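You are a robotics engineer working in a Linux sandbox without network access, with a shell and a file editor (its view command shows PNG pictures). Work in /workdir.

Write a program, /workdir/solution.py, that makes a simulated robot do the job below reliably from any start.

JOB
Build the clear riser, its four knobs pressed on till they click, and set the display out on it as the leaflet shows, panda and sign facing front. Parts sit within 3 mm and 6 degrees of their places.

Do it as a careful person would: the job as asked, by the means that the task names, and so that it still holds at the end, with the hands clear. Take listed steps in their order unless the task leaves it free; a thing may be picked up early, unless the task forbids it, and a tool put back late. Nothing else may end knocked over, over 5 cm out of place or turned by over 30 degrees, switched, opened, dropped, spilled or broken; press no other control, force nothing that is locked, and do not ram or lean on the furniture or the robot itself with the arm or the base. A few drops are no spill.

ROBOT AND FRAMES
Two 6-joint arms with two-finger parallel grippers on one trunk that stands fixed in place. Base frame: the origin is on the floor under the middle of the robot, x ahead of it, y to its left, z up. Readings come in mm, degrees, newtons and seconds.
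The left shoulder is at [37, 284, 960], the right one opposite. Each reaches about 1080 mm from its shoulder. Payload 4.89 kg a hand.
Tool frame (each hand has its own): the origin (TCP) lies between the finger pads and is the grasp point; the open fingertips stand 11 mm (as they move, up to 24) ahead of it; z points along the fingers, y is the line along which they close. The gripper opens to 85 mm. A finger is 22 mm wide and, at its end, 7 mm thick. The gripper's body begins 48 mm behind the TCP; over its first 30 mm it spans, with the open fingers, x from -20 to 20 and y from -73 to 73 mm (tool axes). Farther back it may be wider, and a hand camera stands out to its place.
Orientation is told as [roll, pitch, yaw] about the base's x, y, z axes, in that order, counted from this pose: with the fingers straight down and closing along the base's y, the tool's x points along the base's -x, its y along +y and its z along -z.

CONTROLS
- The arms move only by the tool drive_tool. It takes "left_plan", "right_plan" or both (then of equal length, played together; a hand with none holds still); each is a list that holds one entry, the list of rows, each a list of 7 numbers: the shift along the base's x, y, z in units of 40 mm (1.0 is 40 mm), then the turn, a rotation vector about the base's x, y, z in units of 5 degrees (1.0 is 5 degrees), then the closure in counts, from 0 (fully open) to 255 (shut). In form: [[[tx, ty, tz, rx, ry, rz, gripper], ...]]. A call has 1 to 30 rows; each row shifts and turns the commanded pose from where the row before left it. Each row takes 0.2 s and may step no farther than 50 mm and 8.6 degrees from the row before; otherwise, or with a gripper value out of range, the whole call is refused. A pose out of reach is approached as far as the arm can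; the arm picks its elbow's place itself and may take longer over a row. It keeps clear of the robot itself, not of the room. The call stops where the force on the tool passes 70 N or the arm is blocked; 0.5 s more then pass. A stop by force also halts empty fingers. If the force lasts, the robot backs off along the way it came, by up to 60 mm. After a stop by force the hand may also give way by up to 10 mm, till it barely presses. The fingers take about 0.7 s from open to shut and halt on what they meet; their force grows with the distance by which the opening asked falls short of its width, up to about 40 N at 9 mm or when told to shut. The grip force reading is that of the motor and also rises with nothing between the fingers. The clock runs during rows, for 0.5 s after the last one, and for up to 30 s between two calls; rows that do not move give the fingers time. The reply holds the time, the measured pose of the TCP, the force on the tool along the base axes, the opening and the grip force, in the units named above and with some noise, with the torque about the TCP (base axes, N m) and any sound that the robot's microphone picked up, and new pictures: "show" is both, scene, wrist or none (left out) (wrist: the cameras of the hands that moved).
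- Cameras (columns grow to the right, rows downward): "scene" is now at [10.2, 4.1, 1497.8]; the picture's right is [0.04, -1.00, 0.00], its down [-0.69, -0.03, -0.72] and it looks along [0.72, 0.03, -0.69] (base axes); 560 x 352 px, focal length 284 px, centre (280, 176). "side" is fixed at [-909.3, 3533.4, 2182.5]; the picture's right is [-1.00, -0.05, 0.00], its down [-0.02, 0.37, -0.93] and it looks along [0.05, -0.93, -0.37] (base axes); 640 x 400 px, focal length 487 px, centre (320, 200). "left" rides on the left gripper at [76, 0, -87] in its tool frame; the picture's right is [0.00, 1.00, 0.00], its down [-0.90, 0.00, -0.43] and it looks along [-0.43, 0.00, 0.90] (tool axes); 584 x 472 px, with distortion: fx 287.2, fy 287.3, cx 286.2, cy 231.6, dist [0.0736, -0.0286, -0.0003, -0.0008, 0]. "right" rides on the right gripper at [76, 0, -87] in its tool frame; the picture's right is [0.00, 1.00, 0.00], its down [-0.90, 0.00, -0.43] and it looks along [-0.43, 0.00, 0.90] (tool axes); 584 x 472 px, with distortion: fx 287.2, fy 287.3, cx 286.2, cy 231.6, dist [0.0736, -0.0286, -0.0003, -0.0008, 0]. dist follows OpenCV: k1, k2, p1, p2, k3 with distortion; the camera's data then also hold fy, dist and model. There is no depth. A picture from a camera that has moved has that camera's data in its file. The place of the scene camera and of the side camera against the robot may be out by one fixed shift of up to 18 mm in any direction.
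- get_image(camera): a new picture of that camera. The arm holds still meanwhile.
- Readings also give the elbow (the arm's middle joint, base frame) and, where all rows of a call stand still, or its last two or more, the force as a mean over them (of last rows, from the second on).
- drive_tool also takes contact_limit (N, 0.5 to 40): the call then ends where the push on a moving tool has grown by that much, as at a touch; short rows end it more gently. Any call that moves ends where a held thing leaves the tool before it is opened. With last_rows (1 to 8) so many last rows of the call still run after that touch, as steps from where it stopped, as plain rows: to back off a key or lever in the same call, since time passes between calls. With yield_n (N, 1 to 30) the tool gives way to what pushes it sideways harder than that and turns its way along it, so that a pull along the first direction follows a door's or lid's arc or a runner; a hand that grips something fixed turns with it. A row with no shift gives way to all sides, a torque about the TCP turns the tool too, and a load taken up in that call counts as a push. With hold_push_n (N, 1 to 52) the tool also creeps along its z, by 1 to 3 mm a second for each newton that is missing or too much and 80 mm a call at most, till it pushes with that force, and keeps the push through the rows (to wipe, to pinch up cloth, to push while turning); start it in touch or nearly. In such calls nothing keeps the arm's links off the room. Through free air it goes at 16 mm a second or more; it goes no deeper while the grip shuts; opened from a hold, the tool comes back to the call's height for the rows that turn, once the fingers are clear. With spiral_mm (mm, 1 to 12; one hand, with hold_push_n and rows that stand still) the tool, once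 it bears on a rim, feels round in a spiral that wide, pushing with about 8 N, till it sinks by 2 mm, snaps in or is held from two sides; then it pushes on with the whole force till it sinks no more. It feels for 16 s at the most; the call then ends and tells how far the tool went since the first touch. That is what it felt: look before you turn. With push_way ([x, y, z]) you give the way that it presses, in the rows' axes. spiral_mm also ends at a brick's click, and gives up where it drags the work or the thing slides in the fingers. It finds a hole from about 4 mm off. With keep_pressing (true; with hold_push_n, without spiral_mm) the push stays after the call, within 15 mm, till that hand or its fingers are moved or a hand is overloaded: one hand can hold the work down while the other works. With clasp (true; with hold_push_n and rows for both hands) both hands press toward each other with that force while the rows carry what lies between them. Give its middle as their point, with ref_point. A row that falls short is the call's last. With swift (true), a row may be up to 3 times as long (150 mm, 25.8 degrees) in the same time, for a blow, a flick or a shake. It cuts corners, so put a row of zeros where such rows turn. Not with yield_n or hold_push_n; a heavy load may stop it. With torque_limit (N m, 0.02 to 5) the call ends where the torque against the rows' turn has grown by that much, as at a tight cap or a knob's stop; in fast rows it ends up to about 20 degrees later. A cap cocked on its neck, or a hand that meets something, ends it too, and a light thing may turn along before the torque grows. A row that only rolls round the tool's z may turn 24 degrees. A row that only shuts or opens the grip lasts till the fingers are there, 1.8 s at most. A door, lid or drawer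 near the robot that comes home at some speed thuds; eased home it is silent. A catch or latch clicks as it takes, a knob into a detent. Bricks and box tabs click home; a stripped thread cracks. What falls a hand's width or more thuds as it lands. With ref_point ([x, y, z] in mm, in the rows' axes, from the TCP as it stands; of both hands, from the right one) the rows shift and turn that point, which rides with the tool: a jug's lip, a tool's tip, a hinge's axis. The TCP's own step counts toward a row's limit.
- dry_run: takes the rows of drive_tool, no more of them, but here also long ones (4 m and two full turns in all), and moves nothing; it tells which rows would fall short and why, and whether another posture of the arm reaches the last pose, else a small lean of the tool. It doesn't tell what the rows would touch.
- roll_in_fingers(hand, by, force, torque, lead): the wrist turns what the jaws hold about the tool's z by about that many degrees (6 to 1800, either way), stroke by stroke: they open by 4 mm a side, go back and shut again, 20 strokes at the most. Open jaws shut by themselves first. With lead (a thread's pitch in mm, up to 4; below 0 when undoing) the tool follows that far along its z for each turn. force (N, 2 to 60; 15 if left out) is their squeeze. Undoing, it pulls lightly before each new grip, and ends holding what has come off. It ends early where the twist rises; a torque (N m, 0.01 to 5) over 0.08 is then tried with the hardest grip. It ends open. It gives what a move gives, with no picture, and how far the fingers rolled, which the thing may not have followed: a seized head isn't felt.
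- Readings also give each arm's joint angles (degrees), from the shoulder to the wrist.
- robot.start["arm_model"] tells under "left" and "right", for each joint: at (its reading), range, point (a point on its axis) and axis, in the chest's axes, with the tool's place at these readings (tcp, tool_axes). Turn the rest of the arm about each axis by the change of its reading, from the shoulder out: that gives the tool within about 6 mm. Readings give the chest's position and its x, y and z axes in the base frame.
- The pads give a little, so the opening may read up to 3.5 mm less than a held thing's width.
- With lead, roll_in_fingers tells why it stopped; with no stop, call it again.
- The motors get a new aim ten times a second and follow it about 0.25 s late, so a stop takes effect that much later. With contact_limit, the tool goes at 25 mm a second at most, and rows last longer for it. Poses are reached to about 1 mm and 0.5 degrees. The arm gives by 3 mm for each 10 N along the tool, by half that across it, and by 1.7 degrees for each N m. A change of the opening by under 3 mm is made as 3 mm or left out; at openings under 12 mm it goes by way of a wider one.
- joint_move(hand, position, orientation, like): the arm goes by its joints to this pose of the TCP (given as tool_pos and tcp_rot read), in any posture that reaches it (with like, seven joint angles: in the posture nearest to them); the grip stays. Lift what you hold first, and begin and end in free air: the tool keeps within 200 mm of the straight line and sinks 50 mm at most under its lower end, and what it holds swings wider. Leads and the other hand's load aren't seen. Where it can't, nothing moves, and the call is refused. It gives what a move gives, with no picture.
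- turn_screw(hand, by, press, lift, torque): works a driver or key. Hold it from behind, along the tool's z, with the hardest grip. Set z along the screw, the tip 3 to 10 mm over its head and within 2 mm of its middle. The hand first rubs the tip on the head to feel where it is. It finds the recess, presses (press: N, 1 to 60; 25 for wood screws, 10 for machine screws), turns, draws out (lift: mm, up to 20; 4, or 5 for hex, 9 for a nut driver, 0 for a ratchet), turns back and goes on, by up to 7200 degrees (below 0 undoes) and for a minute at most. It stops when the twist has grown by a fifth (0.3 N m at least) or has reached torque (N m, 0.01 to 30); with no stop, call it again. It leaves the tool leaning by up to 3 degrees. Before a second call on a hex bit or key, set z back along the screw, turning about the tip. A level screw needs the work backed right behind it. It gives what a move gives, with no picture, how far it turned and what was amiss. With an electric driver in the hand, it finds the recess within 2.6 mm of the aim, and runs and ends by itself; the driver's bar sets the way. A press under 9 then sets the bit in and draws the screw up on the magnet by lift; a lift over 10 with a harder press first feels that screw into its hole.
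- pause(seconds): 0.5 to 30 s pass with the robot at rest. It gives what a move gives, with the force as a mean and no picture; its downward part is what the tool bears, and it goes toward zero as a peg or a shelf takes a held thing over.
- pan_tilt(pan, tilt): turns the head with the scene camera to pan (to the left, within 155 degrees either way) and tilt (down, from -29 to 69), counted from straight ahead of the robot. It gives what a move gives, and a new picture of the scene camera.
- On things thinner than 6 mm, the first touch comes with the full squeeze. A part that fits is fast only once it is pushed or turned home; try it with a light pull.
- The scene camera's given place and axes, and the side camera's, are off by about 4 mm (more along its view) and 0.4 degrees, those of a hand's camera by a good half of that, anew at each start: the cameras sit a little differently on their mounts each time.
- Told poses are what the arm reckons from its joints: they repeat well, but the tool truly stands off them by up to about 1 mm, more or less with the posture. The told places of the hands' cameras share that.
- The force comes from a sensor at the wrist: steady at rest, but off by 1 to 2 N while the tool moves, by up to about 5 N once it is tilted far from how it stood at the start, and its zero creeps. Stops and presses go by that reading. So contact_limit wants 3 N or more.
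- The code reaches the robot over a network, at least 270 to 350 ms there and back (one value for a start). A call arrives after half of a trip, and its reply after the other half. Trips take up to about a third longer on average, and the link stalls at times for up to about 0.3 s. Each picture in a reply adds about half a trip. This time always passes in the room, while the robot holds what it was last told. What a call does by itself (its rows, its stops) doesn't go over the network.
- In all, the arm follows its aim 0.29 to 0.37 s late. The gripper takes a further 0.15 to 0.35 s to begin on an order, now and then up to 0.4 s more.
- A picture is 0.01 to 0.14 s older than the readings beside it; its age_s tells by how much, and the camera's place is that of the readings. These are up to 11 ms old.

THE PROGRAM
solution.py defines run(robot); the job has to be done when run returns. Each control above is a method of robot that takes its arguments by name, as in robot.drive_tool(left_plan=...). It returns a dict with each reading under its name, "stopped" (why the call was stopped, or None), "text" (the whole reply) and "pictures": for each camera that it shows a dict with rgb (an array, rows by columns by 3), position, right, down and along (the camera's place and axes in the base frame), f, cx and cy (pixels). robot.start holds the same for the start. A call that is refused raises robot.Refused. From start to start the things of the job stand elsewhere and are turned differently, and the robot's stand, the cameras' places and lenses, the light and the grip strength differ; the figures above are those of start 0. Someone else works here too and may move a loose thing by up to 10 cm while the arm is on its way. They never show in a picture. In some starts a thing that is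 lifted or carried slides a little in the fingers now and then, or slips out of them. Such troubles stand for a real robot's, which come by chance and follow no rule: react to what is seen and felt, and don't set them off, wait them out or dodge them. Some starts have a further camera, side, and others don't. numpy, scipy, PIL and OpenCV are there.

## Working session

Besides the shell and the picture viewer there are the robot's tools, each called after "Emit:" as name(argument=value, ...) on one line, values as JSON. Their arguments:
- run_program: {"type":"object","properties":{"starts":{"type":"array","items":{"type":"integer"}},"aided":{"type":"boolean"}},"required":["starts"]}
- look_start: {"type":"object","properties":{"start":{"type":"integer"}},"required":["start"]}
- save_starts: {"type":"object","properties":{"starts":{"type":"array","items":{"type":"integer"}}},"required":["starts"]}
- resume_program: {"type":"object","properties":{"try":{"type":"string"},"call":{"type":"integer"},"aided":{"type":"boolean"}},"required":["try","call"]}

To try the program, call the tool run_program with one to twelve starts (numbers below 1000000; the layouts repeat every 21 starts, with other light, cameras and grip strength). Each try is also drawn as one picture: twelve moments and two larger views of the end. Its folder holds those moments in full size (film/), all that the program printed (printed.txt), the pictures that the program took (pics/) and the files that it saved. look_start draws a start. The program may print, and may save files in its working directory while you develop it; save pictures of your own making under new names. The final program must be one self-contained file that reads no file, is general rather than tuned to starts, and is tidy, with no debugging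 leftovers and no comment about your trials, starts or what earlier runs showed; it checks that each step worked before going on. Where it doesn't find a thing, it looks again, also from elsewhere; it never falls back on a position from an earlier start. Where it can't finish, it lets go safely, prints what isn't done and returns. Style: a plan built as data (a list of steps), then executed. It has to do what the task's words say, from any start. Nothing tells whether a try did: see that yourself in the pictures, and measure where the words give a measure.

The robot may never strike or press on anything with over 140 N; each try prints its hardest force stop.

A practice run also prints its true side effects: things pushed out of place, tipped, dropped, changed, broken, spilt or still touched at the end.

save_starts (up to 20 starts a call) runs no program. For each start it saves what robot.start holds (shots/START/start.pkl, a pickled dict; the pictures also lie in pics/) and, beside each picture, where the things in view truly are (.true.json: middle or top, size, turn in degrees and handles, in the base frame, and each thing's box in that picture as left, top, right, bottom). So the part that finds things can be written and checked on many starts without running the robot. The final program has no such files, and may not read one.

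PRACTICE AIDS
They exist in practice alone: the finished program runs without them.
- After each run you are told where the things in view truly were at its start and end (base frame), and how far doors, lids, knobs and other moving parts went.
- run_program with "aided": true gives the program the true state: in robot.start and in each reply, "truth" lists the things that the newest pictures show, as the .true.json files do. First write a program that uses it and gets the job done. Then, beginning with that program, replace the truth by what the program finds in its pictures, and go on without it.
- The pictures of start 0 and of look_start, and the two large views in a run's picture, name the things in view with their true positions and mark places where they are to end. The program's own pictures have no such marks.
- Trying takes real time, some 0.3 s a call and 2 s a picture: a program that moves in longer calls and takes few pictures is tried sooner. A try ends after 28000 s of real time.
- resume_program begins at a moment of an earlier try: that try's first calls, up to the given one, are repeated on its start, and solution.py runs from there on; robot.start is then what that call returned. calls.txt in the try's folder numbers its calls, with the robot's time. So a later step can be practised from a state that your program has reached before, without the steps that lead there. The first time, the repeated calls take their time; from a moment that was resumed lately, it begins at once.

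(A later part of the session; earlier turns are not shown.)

```bash
cd /workdir && cat src/c_vision.py src/d_space.py
```

```text
# -------------------------------------------------------------------------------------- vision

# Ranges of hue, saturation and value, in a picture balanced so that the table is (1, 1, 1).
COLOURS = {
    "table": ((-60, 300), (0, 0.14), (0.4, 1.7)),
    "wood": ((22, 37), (0.33, 0.8), (0.25, 1.9)),
    "yellow": ((38, 58), (0.4, 1), (0.5, 9)),
    "orange": ((9, 27), (0.55, 1), (0.5, 9)),
    "blue": ((205, 238), (0.28, 1), (0.25, 9)),
    "green": ((140, 200), (0.14, 1), (0.08, 0.9)),
    "red": ((-14, 12), (0.4, 1), (0.15, 1.4)),
    "foil": ((105, 153), (0.55, 1), (0.1, 9)),
    "lawn": ((58, 110), (0.3, 1), (0.12, 1.3)),
    "purple": ((-75, 20), (0.13, 0.6), (0.15, 1.1)),
    "brass": ((34, 60), (0.45, 1), (0.15, 9)),
    "rim": ((18, 42), (0.25, 1), (0.5, 9)),
    "paper": ((25, 70), (0.055, 0.32), (0.5, 9)),
    "label": ((25, 60), (0.15, 0.62), (0.4, 9)),
    "glare": ((-60, 300), (0, 0.2), (1.5, 9)),
    "black": ((-60, 300), (0, 1), (0, 0.4)),
    "steel": ((-60, 300), (0, 0.4), (0.3, 0.9)),
    "line": ((-60, 300), (0, 0.5), (0.5, 9)),
}
BITS = {name: 1 << i for i, name in enumerate(COLOURS)}
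HIDDEN = 1 << len(COLOURS)


def bits_of(part):
    return sum(BITS[name] for name in part.colour.split())


@dataclass
class Lens:
    """Corrections to a hand camera: shift (3), turn (3), focal length in percent; table colour."""
    error: np.ndarray = field(default_factory=lambda: np.zeros(7))
    grey: np.ndarray = None


class View:
    """One picture of a hand camera, with the pose of the tool that took it."""

    def __init__(self, picture, lens, tool, opening):
        self.picture, self.lens, self.tool, self.opening = picture, lens, tool, opening
        self.rgb = cv2.GaussianBlur(picture["rgb"].astype(np.float32), (0, 0), 0.7)
        self.size = np.array(self.rgb.shape[1::-1])
        left, _, right = np.linalg.svd([picture[axis] for axis in ("right", "down", "along")])
        self.told = frame(picture["position"], (left @ right).T)
        self.correct()

    def correct(self):
        self.camera = nudged(self.told, self.lens.error[:6])
        self.eye = place_of(self.camera)

    def project(self, points):
        """Pixel positions of points; those behind the camera land far outside the picture."""
        picture, local = self.picture, (points - self.eye) @ self.camera[:3, :3]
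        x, y = (local[..., i] / np.maximum(local[..., 2], 1) for i in (0, 1))
        k1, k2, p1, p2, k3 = picture["dist"]
        r = np.minimum(x * x + y * y, 2)
        gain, zoom = 1 + r * (k1 + r * (k2 + r * k3)), 1 + self.lens.error[6] / 100
        u = (x * gain + 2 * p1 * x * y + p2 * (r + 2 * x * x)) * picture["f"] * zoom
        v = (y * gain + 2 * p2 * x * y + p1 * (r + 2 * y * y)) * picture["fy"] * zoom
        return np.stack([u + picture["cx"] - 0.5, v + picture["cy"] - 0.5], -1)

    def lookup(self, image, pixels):
        """The nearest pixels' values; what lies outside gets the value of the border."""
        index = np.clip(pixels + 0.5, 0, self.size - 1).astype(np.int32)
        return image[index[..., 1], index[..., 0]]

    def cover(self, mask, pose, part):
        points = apply(pose, part.points)
        points = points[(points - self.eye) @ self.camera[:3, 2] > 10]
        if len(points):
            corners = self.project(points).round().astype(np.int32)
            cv2.fillConvexPoly(mask, cv2.convexHull(corners), 1)

    @cached_property
    def own_hand(self):
        mask = np.zeros(self.rgb.shape[:2], np.uint8)
        mask[[0, -1]] = mask[:, [0, -1]] = 1
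        for part in finger_parts(self.opening) + [PALM]:
            self.cover(mask, self.tool, part)
        return mask

    def hidden(self, others=(), thing=None):
        """The pixels that show the hand, or other things that may hide the thing or pass for it."""
        mask = self.own_hand.copy()
        for other in others:
            hides = {"solid": True, "print": True, "line": other.rides_on(thing),
                     "support": thing and thing.shape.radius > 90 and not thing.rides_on(other)}
            for part in other.shape.parts:
                if hides.get(part.role):
                    self.cover(mask, other.pose, part)
        return cv2.dilate(mask, np.ones((5, 5), np.uint8)) > 0

    @cached_property
    def colours(self):
        """For each pixel, the bits of all the colours that it might be."""
        balanced = (self.rgb / self.lens.grey).astype(np.float32)
        hue, saturation, value = cv2.split(cv2.cvtColor(balanced, cv2.COLOR_RGB2HSV))
        grey = balanced.mean(-1)
        opened = cv2.morphologyEx(grey, cv2.MORPH_OPEN, np.ones((7, 7), np.uint8))
        closed = cv2.morphologyEx(grey, cv2.MORPH_CLOSE, np.ones((31, 31), np.uint8))
        dull = cv2.morphologyEx(saturation, cv2.MORPH_OPEN, np.ones((13, 13), np.uint8))
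        also = {"line": grey > 1.1 * opened + 0.02, "steel": grey < 0.88 * closed,
                "rim": saturation > dull + 0.17}
        bits = np.zeros(hue.shape, np.int32)
        for name, (hues, saturations, values) in COLOURS.items():
            match = ((hue - hues[0]) % 360 <= hues[1] - hues[0]) & also.get(name, True)
            match &= (saturation >= saturations[0]) & (saturation <= saturations[1])
            match &= (value >= values[0]) & (value <= values[1])
            if name in ("line", "rim"):
                match = cv2.dilate(match.astype(np.uint8), np.ones((3, 3), np.uint8)) > 0
            bits[match] |= BITS[name]
        return bits


def table_grid(spacing):
    """Points on the part of the table plane that the arms reach."""
    x, y = np.meshgrid(np.arange(520, 1160, spacing), np.arange(-700, 780, spacing), indexing="ij")
    return np.stack([x, y, np.full(x.shape, TABLE)], -1)


def balance(views):
    """The colour of the table, which fills most of these views of one camera."""
    points = table_grid(10)[10:-12, 30:-30].reshape(-1, 3)
    seen = np.vstack([view.lookup(view.rgb, pixels)[~view.lookup(view.hidden(), pixels)]
                      for view in views for pixels in [view.project(points)]])
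    grey = np.median(seen[seen.min(1) > 0.7 * seen.max(1)], axis=0)
    for _ in range(3):
        grey = np.median(seen[(seen / grey).min(1) > 0.88 * (seen / grey).max(1)], axis=0)
    return grey


def table_outline(views):
    """The four corners of the stretch of table top that the views show."""
    points = table_grid(3)
    votes = sum(np.where(view.lookup(view.colours, pixels) & BITS["table"], 1, -1)
                * ~view.lookup(view.hidden(), pixels)
                for view in views for pixels in [view.project(points)])
    bare = cv2.morphologyEx((votes > 0).astype(np.uint8), cv2.MORPH_OPEN, np.ones((7, 7), np.uint8))
    _, labels, stats, _ = cv2.connectedComponentsWithStats(bare)
    top = points[labels == 1 + stats[1:, cv2.CC_STAT_AREA].argmax()]
    return cv2.boxPoints(cv2.minAreaRect(top[:, :2].astype(np.float32)))


def sky():
    """Directions spread evenly over the upper half of a sphere."""
    height, angle = (np.arange(130) + 0.5) / 130, np.arange(130) * np.pi * (3 - 5 ** 0.5)
    return np.c_[np.c_[np.cos(angle), np.sin(angle)] * np.sqrt(1 - height ** 2)[:, None], height]


SKY = sky()


@cache
def template(shape, rest):
    """The shape resting on level ground: its pose, sample points on its surface and on rings
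    around it, their colours, which are on the surface, and their weights from each direction."""
    pose = shape.resting(rest)
    points, normals, bits = shape.samples
    body = apply(pose, shape.points)
    corners = body[ConvexHull(body[:, :2]).vertices] * (1, 1, 0)
    ring = trace(corners, length(corners - np.roll(corners, 1, 0)).sum() / 40)
    outward = np.cross(np.roll(ring, -1, 0) - np.roll(ring, 1, 0), Z)
    ring += outward / length(outward)[:, None] * (5 + shape.radius / 25)
    ring = np.vstack([ring, ring + min(body[:, 2].max(), 90) * Z]) if shape.solids else ring[:0]
    ways = SKY @ pose[:3, :3]
    weights, ring_weights = (ways @ normals.T).clip(min=0), np.ones((len(ways), len(ring)))
    for part in shape.solids:
        weights *= ~part.crossed(points, ways[:, None], 0, 1e3)
        ring_weights *= ~part.crossed(apply(inverse(pose), ring), ways[:, None], -1e3, 1e3)
    return (pose, np.vstack([apply(pose, points), ring]),
            np.r_[bits, np.full(len(ring), bits_of(shape.parts[0]))],
            np.arange(len(points) + len(ring)) < len(points), np.c_[weights, ring_weights])


class Matcher:
    """Tells how well the colours in some views agree with a shape at rest on given spots.

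    The surface has to show its colours, and the rings around it other ones."""

    def __init__(self, thing, views, others, rest):
        self.shape, self.views = thing.shape, views
        self.rest, *self.samples, self.weights = template(thing.shape, rest)
        self.images = [np.where(view.hidden(others, thing), HIDDEN, view.colours) for view in views]

    def tally(self, poses, stride=1):
        """Summed over the views: how much is in sight and how much of that disagrees,
        each for the surface and for the rings."""
        points, bits, surface = (column[::stride] for column in self.samples)
        world = apply(poses, points).astype(np.float32)
        middle = apply(poses, [points.mean(0)])[..., 0, :]
        groups = np.c_[surface, ~surface] / len(points)
        sight, wrong = np.zeros((2,) + poses.shape[:-2] + (2,))
        for view, image in zip(self.views, self.images):
            way = np.einsum("...i,...ij->...j", view.eye - middle, poses[..., :3, :3])
            found = view.lookup(image, view.project(world))
            weight = self.weights[:, ::stride][(way @ SKY.T).argmax(-1)] * (found != HIDDEN)
            sight += weight @ groups
            wrong += (weight * ((found & bits > 0) != surface)) @ groups
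        return sight, wrong

    def score(self, poses, stride=1):
        sight, wrong = self.tally(poses, stride)
        return 0.6 * sight[..., 0] - wrong[..., 0] - wrong[..., 1]

    def likeness(self, pose, least=0.01):
        """The share of the surface that agrees, less what the rings speak against it;
        0 if too little is in sight."""
        sight, wrong = self.tally(pose)
        return 1 - (wrong[0] + wrong[1]) / sight[0] if sight[0] > least else 0

    def climb(self, pose, step, turn):
        """The best pose nearby on the same level."""
        while step > 0.4:
            dx, dy, yaw = grid([0, -step, step], [0, -step, step], np.unique([0, -turn, turn]))
            poses = np.vstack([pose[None], pose @ level(dx, dy, 0, yaw)])
            best = self.score(poses).round(9).argmax()
            pose = poses[best]
            if best == 0:
                step, turn = step / 2, turn / 2
        return pose

    def search(self, spots, allowed, step):
        """The best pose, at any yaw, on a grid of spots; None if the colour is nowhere."""
        main = self.shape.parts[0]
        height = apply(self.rest, main.points)[:, 2].mean()
        hits = sum(view.lookup(image, view.project(spots + height * Z)) & bits_of(main) > 0
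                   for view, image in zip(self.views, self.images))
        hits = cv2.GaussianBlur(hits * allowed * 1.0, (0, 0), self.shape.radius / step / 2.5)
        spots = spots[allowed & (hits > 0.15 * hits.max())]
        spots = spots[np.argsort(-hits[allowed & (hits > 0.15 * hits.max())])[:1200]]
        if len(spots) == 0:
            return None
        repeat = self.shape.repeat if abs(self.rest[2, 2]) > 0.99 else 360
        turn = min(np.degrees(step / self.shape.radius) * 1.5, 20) if repeat > 15 else 0
        poses = frame(spots)[:, None] @ about(Z, np.arange(0, repeat, turn or repeat))
        poses = poses.reshape(-1, 4, 4)
        for stride, keep in ((13, 4000), (3, 300), (1, 4)):
            scores = np.concatenate([self.score(poses[i:i + 5000], stride)
                                     for i in range(0, len(poses), 5000)])
            poses = poses[np.argsort(-scores)[:keep]]
        return max((self.climb(pose, step / 2, turn / 2) for pose in poses), key=self.score)


def contour(view, things):
    """Points on the outlines of the things as the view sees them, the outlines' normals in the
    picture, and which of the points are on printed lines."""
    found = []
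    for thing in things:
        eye = apply(inverse(thing.pose), [view.eye])[0]
        for part in thing.shape.parts:
            if part.role in ("clear", "floor"):
                continue
            first, second = part.silhouette(eye)
            ray = (first + second) / 2 - eye
            spans = view.picture["f"] * length(np.cross(second - first, ray)) / length(ray) ** 2
            edge, share = spread_over(spans, np.clip(spans.sum() / 150, 2.5, 8))
            way = (second - first)[edge]
            points = first[edge] + share * way
            found.append((apply(thing.pose, points),
                          apply(thing.pose, points + way / length(way)[:, None]),
                          np.full(len(points), part.role == "line")))
    points, onward, is_line = (np.concatenate(column) for column in zip(*found))
    seen = np.ones(len(points), bool)
    for thing in things:
        local = apply(inverse(thing.pose), np.vstack([view.eye, points]))
        for solid in thing.shape.solids:
            seen &= ~solid.crossed(local[0], local[1:] - local[0], 0, 1)
    way = view.project(onward[seen]) - view.project(points[seen])
    return points[seen], way[:, ::-1] * (1, -1) / (length(way)[:, None] + 1e-9), is_line[seen]


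def edges(view, things, hidden, reach):
    """Outline points of the things, the pixels of the edges found near them, and their normals."""
    points, across, is_line = contour(view, things)
    pixels = view.project(points)
    offsets = np.arange(-reach - 4, reach + 4.01, 0.25)
    probes = (pixels[:, None] + offsets[:, None] * across[:, None]).astype(np.float32)
    profile = cv2.remap(view.rgb, probes[..., 0], probes[..., 1], cv2.INTER_CUBIC)

    def at(shift):
        return profile[:, 16 + shift:len(offsets) - 16 + shift]

    ridge = np.minimum(length(at(0) - at(-14)), length(at(0) - at(14)))
    ridge *= at(0)[..., 0] > at(-14)[..., 0] / 2 + at(14)[..., 0] / 2
    strength = np.where(is_line[:, None], ridge, length(at(3) - at(-3)))
    sharp = np.where(is_line[:, None], length(2 * at(0) - at(-9) - at(9)), strength)
    rows, last = np.arange(len(points)), strength.shape[1] - 3
    peak = (strength * (1 - 0.3 * (offsets[16:-16] / reach) ** 2)).argmax(1).clip(2, last)
    for _ in range(4):
        peak = (peak + np.argmax([sharp[rows, peak + i] for i in (-1, 0, 1)], 0) - 1).clip(2, last)
    low, middle, high = (sharp[rows, peak + i] for i in (-2, 0, 2))
    bend = np.minimum(low - 2 * middle + high, -1e-6)
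    shift = offsets[16:-16][peak] + np.clip(0.25 * (low - high) / bend, -0.3, 0.3)
    found = pixels + shift[:, None] * across
    good = (strength[rows, peak] > 6) & (abs(shift) < reach - 0.6)
< truncated lines 301-306 >
...d) * across).sum(-1)


def refine(things, views, others, spread, reaches=(5, 3, 2, 2)):
    """Move the first thing, which bears the rest, so that all outlines meet the edges in the views.

    `spread` tells how far it may be off along and about the base's axes; 0 holds that motion
    fixed. Returns how many outline points then lie on an edge, and what share that is of those
    in sight."""
    spread = np.array(spread, float)
    free = spread > 0
    masks = [view.hidden(others, things[0]) for view in views]
    start, middle = things[0].pose, things[0].centre

    def motion(values):
        change = np.zeros(6)
        change[free] = values * spread[free]
        return nudged(frame(), change, middle)

    values = np.zeros(free.sum())
    for reach in reaches:
        sightings = [edges(view, things, mask, reach) for view, mask in zip(views, masks)]
        undo = inverse(motion(values))

        def residuals(trial):
            moved = motion(trial) @ undo
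            return np.concatenate([misfit(view, apply(moved, points), *rest)
                                   for view, (points, *rest) in zip(views, sightings)])

        values = least_squares(lambda trial: np.r_[residuals(trial), trial * reach / 4], values,
                               loss="cauchy", f_scale=reach / 4, max_nfev=12).x
        things[0].pose = motion(values) @ start
    agreeing = (abs(residuals(values)) < 0.8).sum()
    in_sight = sum((~view.lookup(mask, view.project(contour(view, things)[0]))).sum()
                   for view, mask in zip(views, masks))
    return agreeing, agreeing / max(in_sight, 1)


def lettered(sign, view):
    """Whether the sign shows light lettering on what is taken for its front."""
    x, z = grid(np.arange(-30, 30), np.arange(32, 50))
    pixels = view.project(apply(sign.pose, np.c_[x, np.full(len(x), -2), z]))
    dark, light = np.percentile(view.lookup(view.rgb, pixels)[:, 1], (25, 92))
    return light > 1.5 * dark


def calibrate(deck, views, others):
    """Fit the errors of one camera, and the deck's pose, to the deck's outlines in its views.
    Returns by how many pixels the outlines typically still miss."""
    start, lens = deck.pose, views[0].lens
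    spread = np.array([30, 30, 10, 2, 2, 2, 0.3, 0.3, 0.3, 0.7])
    values = np.r_[0, 0, 0, lens.error] / spread

    def adopt(trial):
        (x, y, yaw), lens.error = np.split(trial * spread, [3])
        deck.pose = start @ level(x, y, 0, yaw)
        for view in views:
            view.correct()

    for reach in (9, 6, 4, 2.5, 2):
        sightings = [edges(view, [deck], view.hidden(others), reach) for view in views]
        undo = inverse(deck.pose)

        def residuals(trial):
            adopt(trial)
            return np.concatenate([misfit(view, apply(deck.pose @ undo, points), *rest)
                                   for view, (points, *rest) in zip(views, sightings)]
                                  + [trial * reach / 8] * 8)

        values = least_squares(residuals, values, loss="cauchy", f_scale=reach / 5, max_nfev=25).x
        adopt(values)
    return np.median(abs(residuals(values)))

# ------------------------------------------------------------------------ reach and free space

DOWN = frame(rotation=np.diag([-1.0, 1, -1]))


def tool_pose(position, angles):
    return frame(position, Rotation.from_euler("xyz", angles, degrees=True).as_matrix()) @ DOWN


def posture(side, tools):
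    """For poses of the left (1) or right (-1) tool: the reach that the arm has to spare,
    the roll of its last joint, and the level direction in which it points."""
    mirror = np.array([1, side, 1])
    x, z = tools[..., :3, 0] * mirror, tools[..., :3, 2] * mirror
    wrist = place_of(tools) * mirror - 242 * z - (60, 420, 960)
    pan = np.arctan2(wrist[..., 1], wrist[..., 0]) + np.arcsin(134 / length(wrist[..., :2]))
    ahead = np.stack([np.cos(pan), np.sin(pan), 0 * pan], -1)
    link = np.cross(z, np.cross(Z, ahead))
    link /= length(link)[..., None]
    spare = 817 - np.sqrt(length(wrist - 100 * link) ** 2 - 134 ** 2)
    roll = np.degrees(np.arctan2(-(x * np.cross(link, z)).sum(-1), -(x * link).sum(-1)))
    return spare, roll, ahead * mirror


def within_reach(side, tools):
    """The poses, drawn toward the shoulder where the arm would not get there."""
    for _ in range(2):
        spare, _, ahead = posture(side, tools)
        tools = frame(ahead * np.minimum(spare - 4, 0)[..., None]) @ tools
    return tools


def blend(side, start, goal):
    """Closely spaced tool poses from start to goal that turn the way the wrist can."""
    ends = []
    for pose in (start, goal):
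        angles = Rotation.from_matrix((pose @ DOWN)[:3, :3]).as_euler("xyz", degrees=True)
        ahead = posture(side, pose)[2]
        pan = np.degrees(np.arctan2(ahead[1], ahead[0]))
        ends.append(np.r_[place_of(pose), angles[:2], pan + wrap(angles[2] - pan)])
    change = ends[1] - ends[0]
    rows = int(np.ceil(max(length(change[:3]) / 24, length(change[3:]) / 7, 1)))
    values = np.linspace(*ends, 4 * rows + 1)
    return tool_pose(values[:, :3], values[:, 3:])


def skin(parts, spacing, margin=0):
    """Points all over the parts; a fourth column holds the margin to be kept around each."""
    dense = np.vstack([part.points for part in parts] + [part.surface(3000)[0] for part in parts])
    points = dense[np.unique((dense / spacing).round(), axis=0, return_index=True)[1]]
    return np.c_[points, np.full(len(points), margin)]


@cache
def gripper_skin(opening):
    fingers = finger_parts(opening)
    return np.vstack([skin(fingers[:2], 6), skin(fingers[2:] + [PALM], 13, 2),
                      skin(WRIST, 22, 6), skin([FOREARM], 45, 12)])


@cache
def thing_skin(shape):
    return skin(shape.parts, np.clip(shape.radius / 5, 6, 16))


class Relief:
    """The height of the things over each millimetre of the table, widened by even margins."""
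    CORNER, SIZE = np.array([450, -800]), np.array([850, 1700])

    def __init__(self, things):
        heights = np.full(self.SIZE, TABLE, np.float32)
        for part in [part.moved(thing.pose) for thing in things for part in thing.shape.parts
                     if part.role not in ("print", "line")]:
            corners = self.cells(part.points)
            low, high = corners.min(0), corners.max(0) + 1
            inside = np.zeros(high - low, np.uint8)
            cv2.fillConvexPoly(inside, cv2.convexHull(corners - low)[..., ::-1].copy(), 1)
            cells = np.argwhere(inside) + low
            roofs = part.planes[part.planes[:, 2] > 0.1]
            top = (-((cells + self.CORNER) @ roofs[:, :2].T + roofs[:, 3]) / roofs[:, 2]).min(-1)
            top = top.clip(max=part.points[:, 2].max())
            heights[tuple(cells.T)] = np.maximum(heights[tuple(cells.T)], top)
        widened = [heights]
        for _ in range(14):
            crossed = cv2.dilate(widened[-1], cv2.getStructuringElement(cv2.MORPH_CROSS, (3, 3)))
            widened.append(cv2.dilate(crossed, np.ones((3, 3), np.uint8)))
        self.heights = np.stack(widened)

    def cells(self, points):
        return np.clip(points[..., :2] - self.CORNER + 0.5, 0, self.SIZE - 1).astype(np.int32)

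    def overlap(self, poses, body, margin):
        """How far a body in each of these poses would have to rise to clear everything."""
        world = apply(poses.astype(np.float32), body[:, :3].astype(np.float32))
        cells, widths = self.cells(world), (body[:, 3].astype(int) + margin) // 2
        return (self.heights[widths, cells[..., 0], cells[..., 1]] - world[..., 2]).max(-1)

    def crowding(self, poses, body):
        """A cost for the poses that grows as the room around the body shrinks."""
        cost, free = np.full(len(poses), np.inf), np.arange(len(poses))
        for margin, price in ((0, 9), (2, 2), (4, 0.7), (6, 0.25), (10, 0)):
            free = free[self.overlap(poses[free], body, margin) < -0.4]
            cost[free] = price
        return cost

    def route(self, side, start, goal, body, gap):
        """Poses that lead straight up from start and then, `gap` above all things, over goal."""
        poses = blend(side, start, goal)
        poses[:, 2, 3] = min(start[2, 3], goal[2, 3])
        for _ in range(2):
            rise = self.overlap(poses, body, 14) + gap
            rise[-1] = max(rise[-1], goal[2, 3] - poses[-1, 2, 3])
            rise[0] = max(rise[0], start[2, 3] - poses[0, 2, 3])
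            apart = abs(np.subtract.outer(*[np.arange(len(poses))] * 2))
            heights = (poses[:, 2, 3] + rise.clip(min=0) - 8 * (apart - 4).clip(min=0)).max(1)
            poses[:, 2, 3] = heights
            poses = within_reach(side, poses)
        return [poses[0], *poses[::4]]


# -------------------------------------------------------------------------------------- grasps

@dataclass(frozen=True)
class Handle:
    """Two opposite faces of a thing that the fingers can pinch."""
    width: float
    depths: tuple           # heights for the fingers' lowest corner, the best first
    azimuths: tuple = (0,)  # at 0 the fingers close along the thing's y
    at: tuple = (0, 0)
    shifts: tuple = (0,)    # along the faces
    squeeze: float = 12     # by how much the opening asked falls short of the width
    gap: float = 7          # by how much the fingers open to let go
    lean: float = 55        # the most that the tool may lean along the faces
    turns: int = 15         # the thing is put down turned by a multiple of this
    cost: float = 0
    rest: str = "upright"   # how the thing rests in the frame that all this is given in


HANDLES = {
    "plinth": [Handle(36.5, (8.5,), (90, 270), (-20, -60), lean=15),
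               Handle(36.5, (8.5,), (90, 270), (-90, -60), lean=15, cost=1),
               Handle(15, (21.5,), (0, 180), SLOT, (0, -25, 25), cost=8)],
    "deck": [Handle(4, (DECK_TOP + 1.2,), (0, 180), (0, 55.5), lean=25)],
    "post": [Handle(15, (46, 58, 70))],
    "sign": [Handle(4, (18, 30), (0, 180))],
    "knob": [Handle(19.8, (2, 4), squeeze=3)],
    "dish": [Handle(55.6, (1.5, 5), (90,), shifts=(0, -15, 15), squeeze=4),
             Handle(3, (DISH_FLOOR + 2,), (90, 270), (26, 0), (0, -15, 15), gap=5, lean=15, cost=6)],
    "panda": [Handle(38, (24, 34), (0, 180), (0, 1.5)), Handle(41, (24, 34), (90, 270), cost=1)],
    "truffle": [Handle(21.4, (4.5, 1.5), (90,), squeeze=2.5, gap=3.5, turns=180),
                Handle(21.4, (4.5, 1.5), squeeze=2.5, gap=3.5, cost=8)],
    **{f"{colour} tin": [Handle(36.4, (17, 26, 36))] for colour in SOCKETS},
    **{f"{colour} tub": [Handle(46, (40, 48, 60), (0,), shifts=(0, -16, 16), squeeze=6),
                         Handle(57.6, (40, 48, 60), (90,), shifts=(0, -11, 11), squeeze=6)]
       for colour in ("green", "red")},
}
KNOB_TOP = Handle(0, (18,))


@cache
def handles(kind, rest):
    """The usual handles of an upright thing; else those across its middle, as it lies."""
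    if rest == "upright":
        return HANDLES[kind]
    body = apply(SHAPES[kind].resting(rest), skin(SHAPES[kind].parts, 0.3)[:, :3])
    widths = {(90, 270): np.ptp(body[abs(body[:, 1]) < 11, 0]),
              (0, 180): np.ptp(body[abs(body[:, 0]) < 11, 1])}
    depths = (1.2, *[depth for depth in (8, 20) if depth < body[:, 2].max() / 2 - 4])
    return [Handle(width, depths, azimuths, shifts=(0, -2, 2), rest=rest,
                   squeeze=HANDLES[kind][0].squeeze + 1)
            for azimuths, width in widths.items() if width < OPEN - 4]


@cache
def grasps(shape, handle):
    """Tool poses in the thing's frame, one row for each turn after which the thing looks the
    same again, and a cost for each column."""
    leans = np.arange(-handle.lean, handle.lean + 1, 5)
    azimuth, depth, shift, lean, centred = grid(handle.azimuths, handle.depths, handle.shifts,
                                                leans, (0, 1))
    corner = -11 * np.clip(lean / 35, -1, 1) * (1 - centred)
    height = depth + (11 - abs(corner)) * abs(np.sin(np.radians(lean)))
    poses = (inverse(shape.resting(handle.rest)) @ level(*handle.at, height, azimuth)
             @ level(shift, 0, 0) @ about(Y, lean) @ DOWN
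             @ level(-corner, 0, -fingertip(handle.width)))
    rank = (depth[:, None] == handle.depths).argmax(1)
    cost = handle.cost + 1.5 * rank + 2 * (shift != 0) + 3 * centred
    keep = (centred == 0) | (abs(lean) >= 35)
    knuckles = apply(poses, skin(finger_parts(handle.width + 1)[2:] + [PALM], 5)[:, :3])
    for solid in shape.solids:
        keep[keep] = ~solid.contains(knuckles[keep]).any(-1)
    return about(Z, np.arange(0, 360, shape.repeat))[:, None] @ poses[keep], cost[keep]


def effort(side, tools, relief, opening):
    """A cost for working at each of the tool poses, infinite where the arm cannot."""
    spare, roll, _ = posture(side, raised(tools, 20))
    lean = tilt_of(tools @ DOWN)
    cost = (lean / 22) ** 2 + (roll / 125) ** 4 + ((25 - spare).clip(min=0) / 10) ** 2
    cost += 1.5 * (-tools[..., 2, 0]).clip(min=0)
    possible = (spare > 3) & (abs(roll) < 163) & (lean < 58) & (abs(tools[..., 2, 1]) < 0.2)
    cost[possible] += relief.crowding(tools[possible], gripper_skin(round(opening)))
    return np.where(possible, cost, np.inf), roll


@dataclass
class Move:
    """A way to take a thing and to bring it to a goal."""
    cost: float
    side: int
    handle: Handle
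    opening: float
    grasp: np.ndarray       # the tool's pose in the thing's frame
    spin: np.ndarray        # which of the goal's equal turns the thing ends in


def choose_move(thing, goal, before, after, choices):
    """The cheapest move, given the relief when it is taken and when it is let go; or None."""
    moves = []
    for side, handle in product((1, -1), choices):
        poses, cost = grasps(thing.shape, handle)
        leave, last_roll = effort(side, goal @ poses, after, min(handle.width + handle.gap, OPEN))
        leave[np.arange(0, 360, thing.shape.repeat) % handle.turns > 0] = np.inf
        if np.isinf(leave).all():
            continue
        useful = np.isfinite(leave).any(0)
        poses, cost, leave, last_roll = (a[..., useful, :, :] if a.ndim > 2 else a[..., useful]
                                         for a in (poses, cost, leave, last_roll))
        for gap, price in ((15, 0), (handle.gap, 3)):
            opening = min(handle.width + gap, OPEN)
            take, first_roll = effort(side, thing.pose @ poses, before, opening)
            total = take[:, None] + leave + abs(first_roll[:, None] - last_roll) / 150 + cost
            first, last, column = np.unravel_index(total.argmin(), total.shape)
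            moves.append(Move(total.min() + price, side, handle, opening, poses[first, column],
                              poses[last, column] @ inverse(poses[first, column])))
            if total.min() < 6:
                break
    return min((move for move in moves if np.isfinite(move.cost)), key=lambda move: move.cost,
               default=None)
```

```bash
cd /workdir && cat src/e_hands.py src/f_scene.py
```

```text
# --------------------------------------------------------------------------------------- hands

class Hand:
    """One arm with its gripper and its camera."""

    def __init__(self, robot, name, side):
        self.robot, self.name, self.side = robot, name, side
        self.lens, self.asked, self.clicked = Lens(), OPEN, False
        self.held, self.grasp, self.handle, self.tries = None, None, None, 0
        self.note(robot.start)

    def note(self, reply):
        self.tool = tool_pose(reply[f"{self.name}_tool_pos"], reply[f"{self.name}_tcp_rot"])
        self.opening = reply[f"{self.name}_grip_width"]
        self.force = np.array(reply[f"{self.name}_contact_force"])
        self.clicked |= "snap" in reply["text"] or "click" in reply["text"]
        if self.held:
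            self.held.pose = self.tool @ inverse(self.grasp)

    def play(self, rows, **options):
        """Play rows of six numbers; returns why the robot stopped short, or None."""
        counts = int(np.clip(round((OPEN - self.asked) / 0.335), 0, 255))
        for first in range(0, len(rows), 30):
            plan = [[[*map(float, row), counts] for row in rows[first:first + 30]]]
            reply = self.robot.drive_tool(**{f"{self.name}_plan": plan}, **options)
            self.note(reply)
            empty = self.opening < self.asked + 1.3 or "left the tool" in (reply["stopped"] or "")
            if self.held and empty:
                thing, self.held = self.held, None
                thing.lost = True
                raise Setback(f"the {thing.kind} slipped out of the fingers")
            if reply["stopped"]:
                return reply["stopped"]
        return None

    def rows(self, poses, strides):
        """The rows that lead through the poses, each leg in strides of at most so many mm."""
        rows, last = [], self.tool
        for pose, stride in zip(poses, np.broadcast_to(strides, len(poses))):
            shift = place_of(pose) - place_of(last)
            turn = Rotation.from_matrix(pose[:3, :3] @ last[:3, :3].T).as_rotvec(degrees=True)
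            count = int(np.ceil(max(length(shift) / stride, length(turn) / min(8, stride), 1)))
            rows += [np.r_[shift / 40, turn / 5] / count] * count
            last = pose
        return rows

    def go(self, poses, stride=30):
        """Move through free air."""
        stopped = self.play(self.rows(poses, stride) + [np.zeros(6)])
        if stopped or length(place_of(self.tool) - place_of(poses[-1])) > 12:
            raise Setback(f"the {self.name} arm did not get through ({stopped or 'it fell short'})")

    def lower(self, goal, gently=0, limit=4):
        """Go down to the goal, the last `gently` mm slowly, or till the tool meets something.
        Returns how far above the goal it then stands."""
        height = self.tool[2, 3] - goal[2, 3]
        self.go([within_reach(self.side, raised(goal, height))])
        legs = [raised(goal, min(height, gently)), raised(goal, -2 if self.held else 0)]
        self.play(self.rows(legs, (5, 1.5)), contact_limit=limit)
        return self.tool[2, 3] - goal[2, 3]

    def rise(self, height):
        self.go([raised(self.tool, height)])

    def press(self, force, seconds=1.0, **options):
        """Push straight down with this force, then ease off. Returns the force that was reached."""
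        self.play([np.zeros(6)] * round(seconds / 0.2), hold_push_n=force, push_way=[0, 0, -1],
                  **options)
        reached = self.force[2]
        for _ in range(3):
            if self.force[2] > 5:
                self.rise(0.25 * (self.force[2] - 2))
        return reached

    def move_fingers(self, opening):
        self.asked = float(np.clip(opening, 0, OPEN))
        self.play([np.zeros(6)] * 4)

    def look(self):
        picture = self.robot.get_image(camera=self.name)["pictures"][self.name]
        return View(picture, self.lens, self.tool, self.opening)


def vantage(point, distance, angles):
    """The tool pose at these angles from which the hand's camera looks at the point."""
    return tool_pose(point, angles) @ frame(np.array([0.43, 0, -0.9]) * distance - (76, 0, -87))

# ----------------------------------------------------------------------------- what stands where

INVENTORY = ["plinth", "rack", "leaflet", "deck", "red tub", "green tub", "yellow tin",
             "orange tin", "blue tin", "sign in holder", "panda", "dish",
             *["truffle"] * 3, *["knob"] * 4]
PORTABLE = set(HANDLES) - {"plinth", "deck"}
FLOORS = {"plinth": PLINTH_TOP, "deck": DECK_TOP, "dish": DISH_FLOOR}


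def rests_of(thing):
    return thing.shape.rests if thing.kind in PORTABLE else ["upright"]


class Scene:
    """What is known of the table and the things on it."""

    def __init__(self):
        self.sides, self.things = None, []

    def all(self, kind):
        return [thing for thing in self.things if thing.kind == kind]

    def one(self, kind):
        return self.all(kind)[0]

    def riders(self, base):
        """The thing itself and, after it, everything that stands on it."""
        return [base] + [thing for thing in self.things
                         if thing is not base and thing.rides_on(base)]

    def without(self, *things):
        return [thing for thing in self.things if thing not in things and not thing.lost]

    def inland(self, points):
        """How far the points lie inside the table's edges."""
        return -(points[..., :2] @ self.sides[:, :2].T + self.sides[:, 2]).max(-1)

    def sharpen(self, thing, views, reaches=(5, 3, 2, 2)):
        """Refine the pose of a resting thing by its edges, and by those of the parts set in it."""
        group = [rider for rider in self.riders(thing) if rider is thing or rider.rim]
        turn = 10 if thing.shows_yaw and not (thing.measured and len(views) == 1) else 0
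        return refine(group, views, self.without(*group), [4, 4, 0, 0, 0, turn], reaches)

    def confirm(self, thing, views):
        """Whether the views show the thing about where it should be; if so, update its pose."""
        matcher = Matcher(thing, views, self.without(thing), thing.rest)
        expected, fits = thing.pose, []
        starts = [expected]
        if not thing.measured:
            spot = matcher.climb(expected @ inverse(matcher.rest), 3, 4 * thing.shows_yaw)
            starts.append(spot @ matcher.rest)
        for thing.pose in starts:
            fits.append((*self.sharpen(thing, views), thing.pose))
        count, share, pose = max(fits, key=lambda fit: fit[0])
        likeness = matcher.likeness(pose @ inverse(matcher.rest))
        there = count >= 10 and (share > 0.5 or share > 0.3 and (likeness > 0.4 or count > 100))
        if thing.measured and len(views) == 1:
            # One picture only touches up a measured pose: the more it shows, the more it counts.
            shift = place_of(pose) - place_of(expected)
            there = there and (length(shift) < 2.5 or count > 150)
            pose = frame(shift * count / (count + 60)) @ expected
        thing.pose = pose if there else expected
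        return there

    def ground(self, thing, step):
        """A grid of the spots on which the thing could lie, and what is under each."""
        spots = table_grid(step)
        under = np.full(spots.shape[:2], None)
        for base in self.without(*self.riders(thing)):
            if base.kind in FLOORS and base.shape.radius > thing.shape.radius:
                top = base.pose[2, 3] + FLOORS[base.kind]
                local = apply(inverse(base.pose), spots)
                over = (abs(local[..., :2]) < base.shape.points.max(0)[:2]).all(-1)
                over &= spots[..., 2] < top
                spots[over, 2], under[over] = top, base
        return spots, under

    def matches(self, thing, views, rests, near, within, skip=()):
        """For each way of resting, the seat that suits the thing's colours best: within a
        distance of a point, but not around the points to skip. The likeliest comes first."""
        step = 5 if thing.kind == "deck" else float(np.clip(thing.shape.radius / 5, 4, 16))
        spots, under = self.ground(thing, step)
        allowed = (self.inland(spots) > 0) & (length(spots[..., :2] - near[:2]) < within)
        for point in skip:
            allowed &= length(spots[..., :2] - point[:2]) > 15
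        found = []
        for rest in rests:
            matcher = Matcher(thing, views, self.without(*self.riders(thing)), rest)
            spot = matcher.search(spots, allowed, step)
            if spot is None or self.inland(place_of(spot)) < 0 or matcher.likeness(spot, 0.1) < 0.42:
                continue
            base, pose = under.flat[length(spots - place_of(spot)).argmin()], spot @ matcher.rest
            found.append((matcher.likeness(spot), Seat(base, inverse(base.pose) @ pose if base else pose)))
        return [seat for _, seat in sorted(found, key=lambda entry: -entry[0])]

    def discover(self, thing, views, rests=("upright",), near=Z, within=np.inf, skip=()):
        """Search the views for the thing; tells whether it was found."""
        seats = self.matches(thing, views, rests, near, within, skip)
        if seats:
            seats[0].receive(thing)
            self.sharpen(thing, views)
        return bool(seats)

    def identify(self, thing, views):
        """Settle how a thing rests: of all the ways that its colours allow, it is the one whose
        outlines meet the most edges in close views. Tells whether they meet enough."""
        fits = []
        for seat in self.matches(thing, views, rests_of(thing), thing.centre,
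                                 thing.shape.radius + 10):
            seat.receive(thing)
            pose, centre = thing.pose, thing.centre
            step = 30 if thing.shape.radius < 20 else 180
            for yaw in range(0, 360, step) if "lying" in thing.rest else [0]:
                thing.pose = nudged(frame(), [0, 0, 0, 0, 0, yaw], centre) @ pose
                self.sharpen(thing, views, (8, 5, 3))
                fit = Seat(seat.base, thing.local)
                counts, shares = np.transpose([self.recount(thing, view) for view in views])
                fits.append((counts @ shares, counts @ shares / max(counts.sum(), 1), fit))
        if not fits:
            return False
        _, share, seat = max(fits, key=lambda fit: fit[0])
        seat.receive(thing)
        return share > 0.5

    def recount(self, thing, view):
        """How many outline points of the thing meet edges, and what share, after a small shift."""
        pose, group = thing.pose, self.riders(thing)
        result = refine(group, [view], self.without(*group), [1.5, 1.5, 0, 0, 0, 0], (4, 2))
        thing.pose = pose
        return result

    def free_spots(self, thing, near, reserved=()):
        """Well spread spots on the table with room for the thing, the nearest first."""
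        relief = Relief(self.without(thing) + list(reserved))
        room = cv2.distanceTransform((relief.heights[0] <= TABLE).astype(np.uint8), cv2.DIST_L2, 3)
        spots = table_grid(10).reshape(-1, 3)
        room = room[tuple(relief.cells(spots).T)] - length(thing.shape.points[:, :2]).max()
        tools = frame(spots + 70 * Z) @ DOWN
        reached = np.maximum(posture(1, tools)[0], posture(-1, tools)[0]) > 15
        cost = length(spots[:, :2] - near[:2]) - 4 * room.clip(max=60)
        cost[(room < 22) | (self.inland(spots) < 55) | ~reached] = np.inf
        while np.isfinite(cost).any():
            spot = spots[cost.argmin()]
            yield spot
            cost[length(spots - spot) < 70] = np.inf

    def in_the_way(self, thing, paths, margin):
        """For each path of a sliding thing, which of the other things it comes too near."""
        others = self.without(*self.riders(thing))
        limit = thing.shape.points.max(0)[:2] + margin
        hits = []
        for other in others:
            points = apply(other.pose, thing_skin(other.shape)[:, :3])
            points = points[points[:, 2] < TABLE + 70] * (1, 1, 0)
            edge = trace(points[ConvexHull(points[:, :2]).vertices], 12)
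            hits.append((abs(apply(inverse(paths), edge)[..., :2]) < limit).all(-1).any((-1, -2)))
        return others, np.transpose(hits)
```

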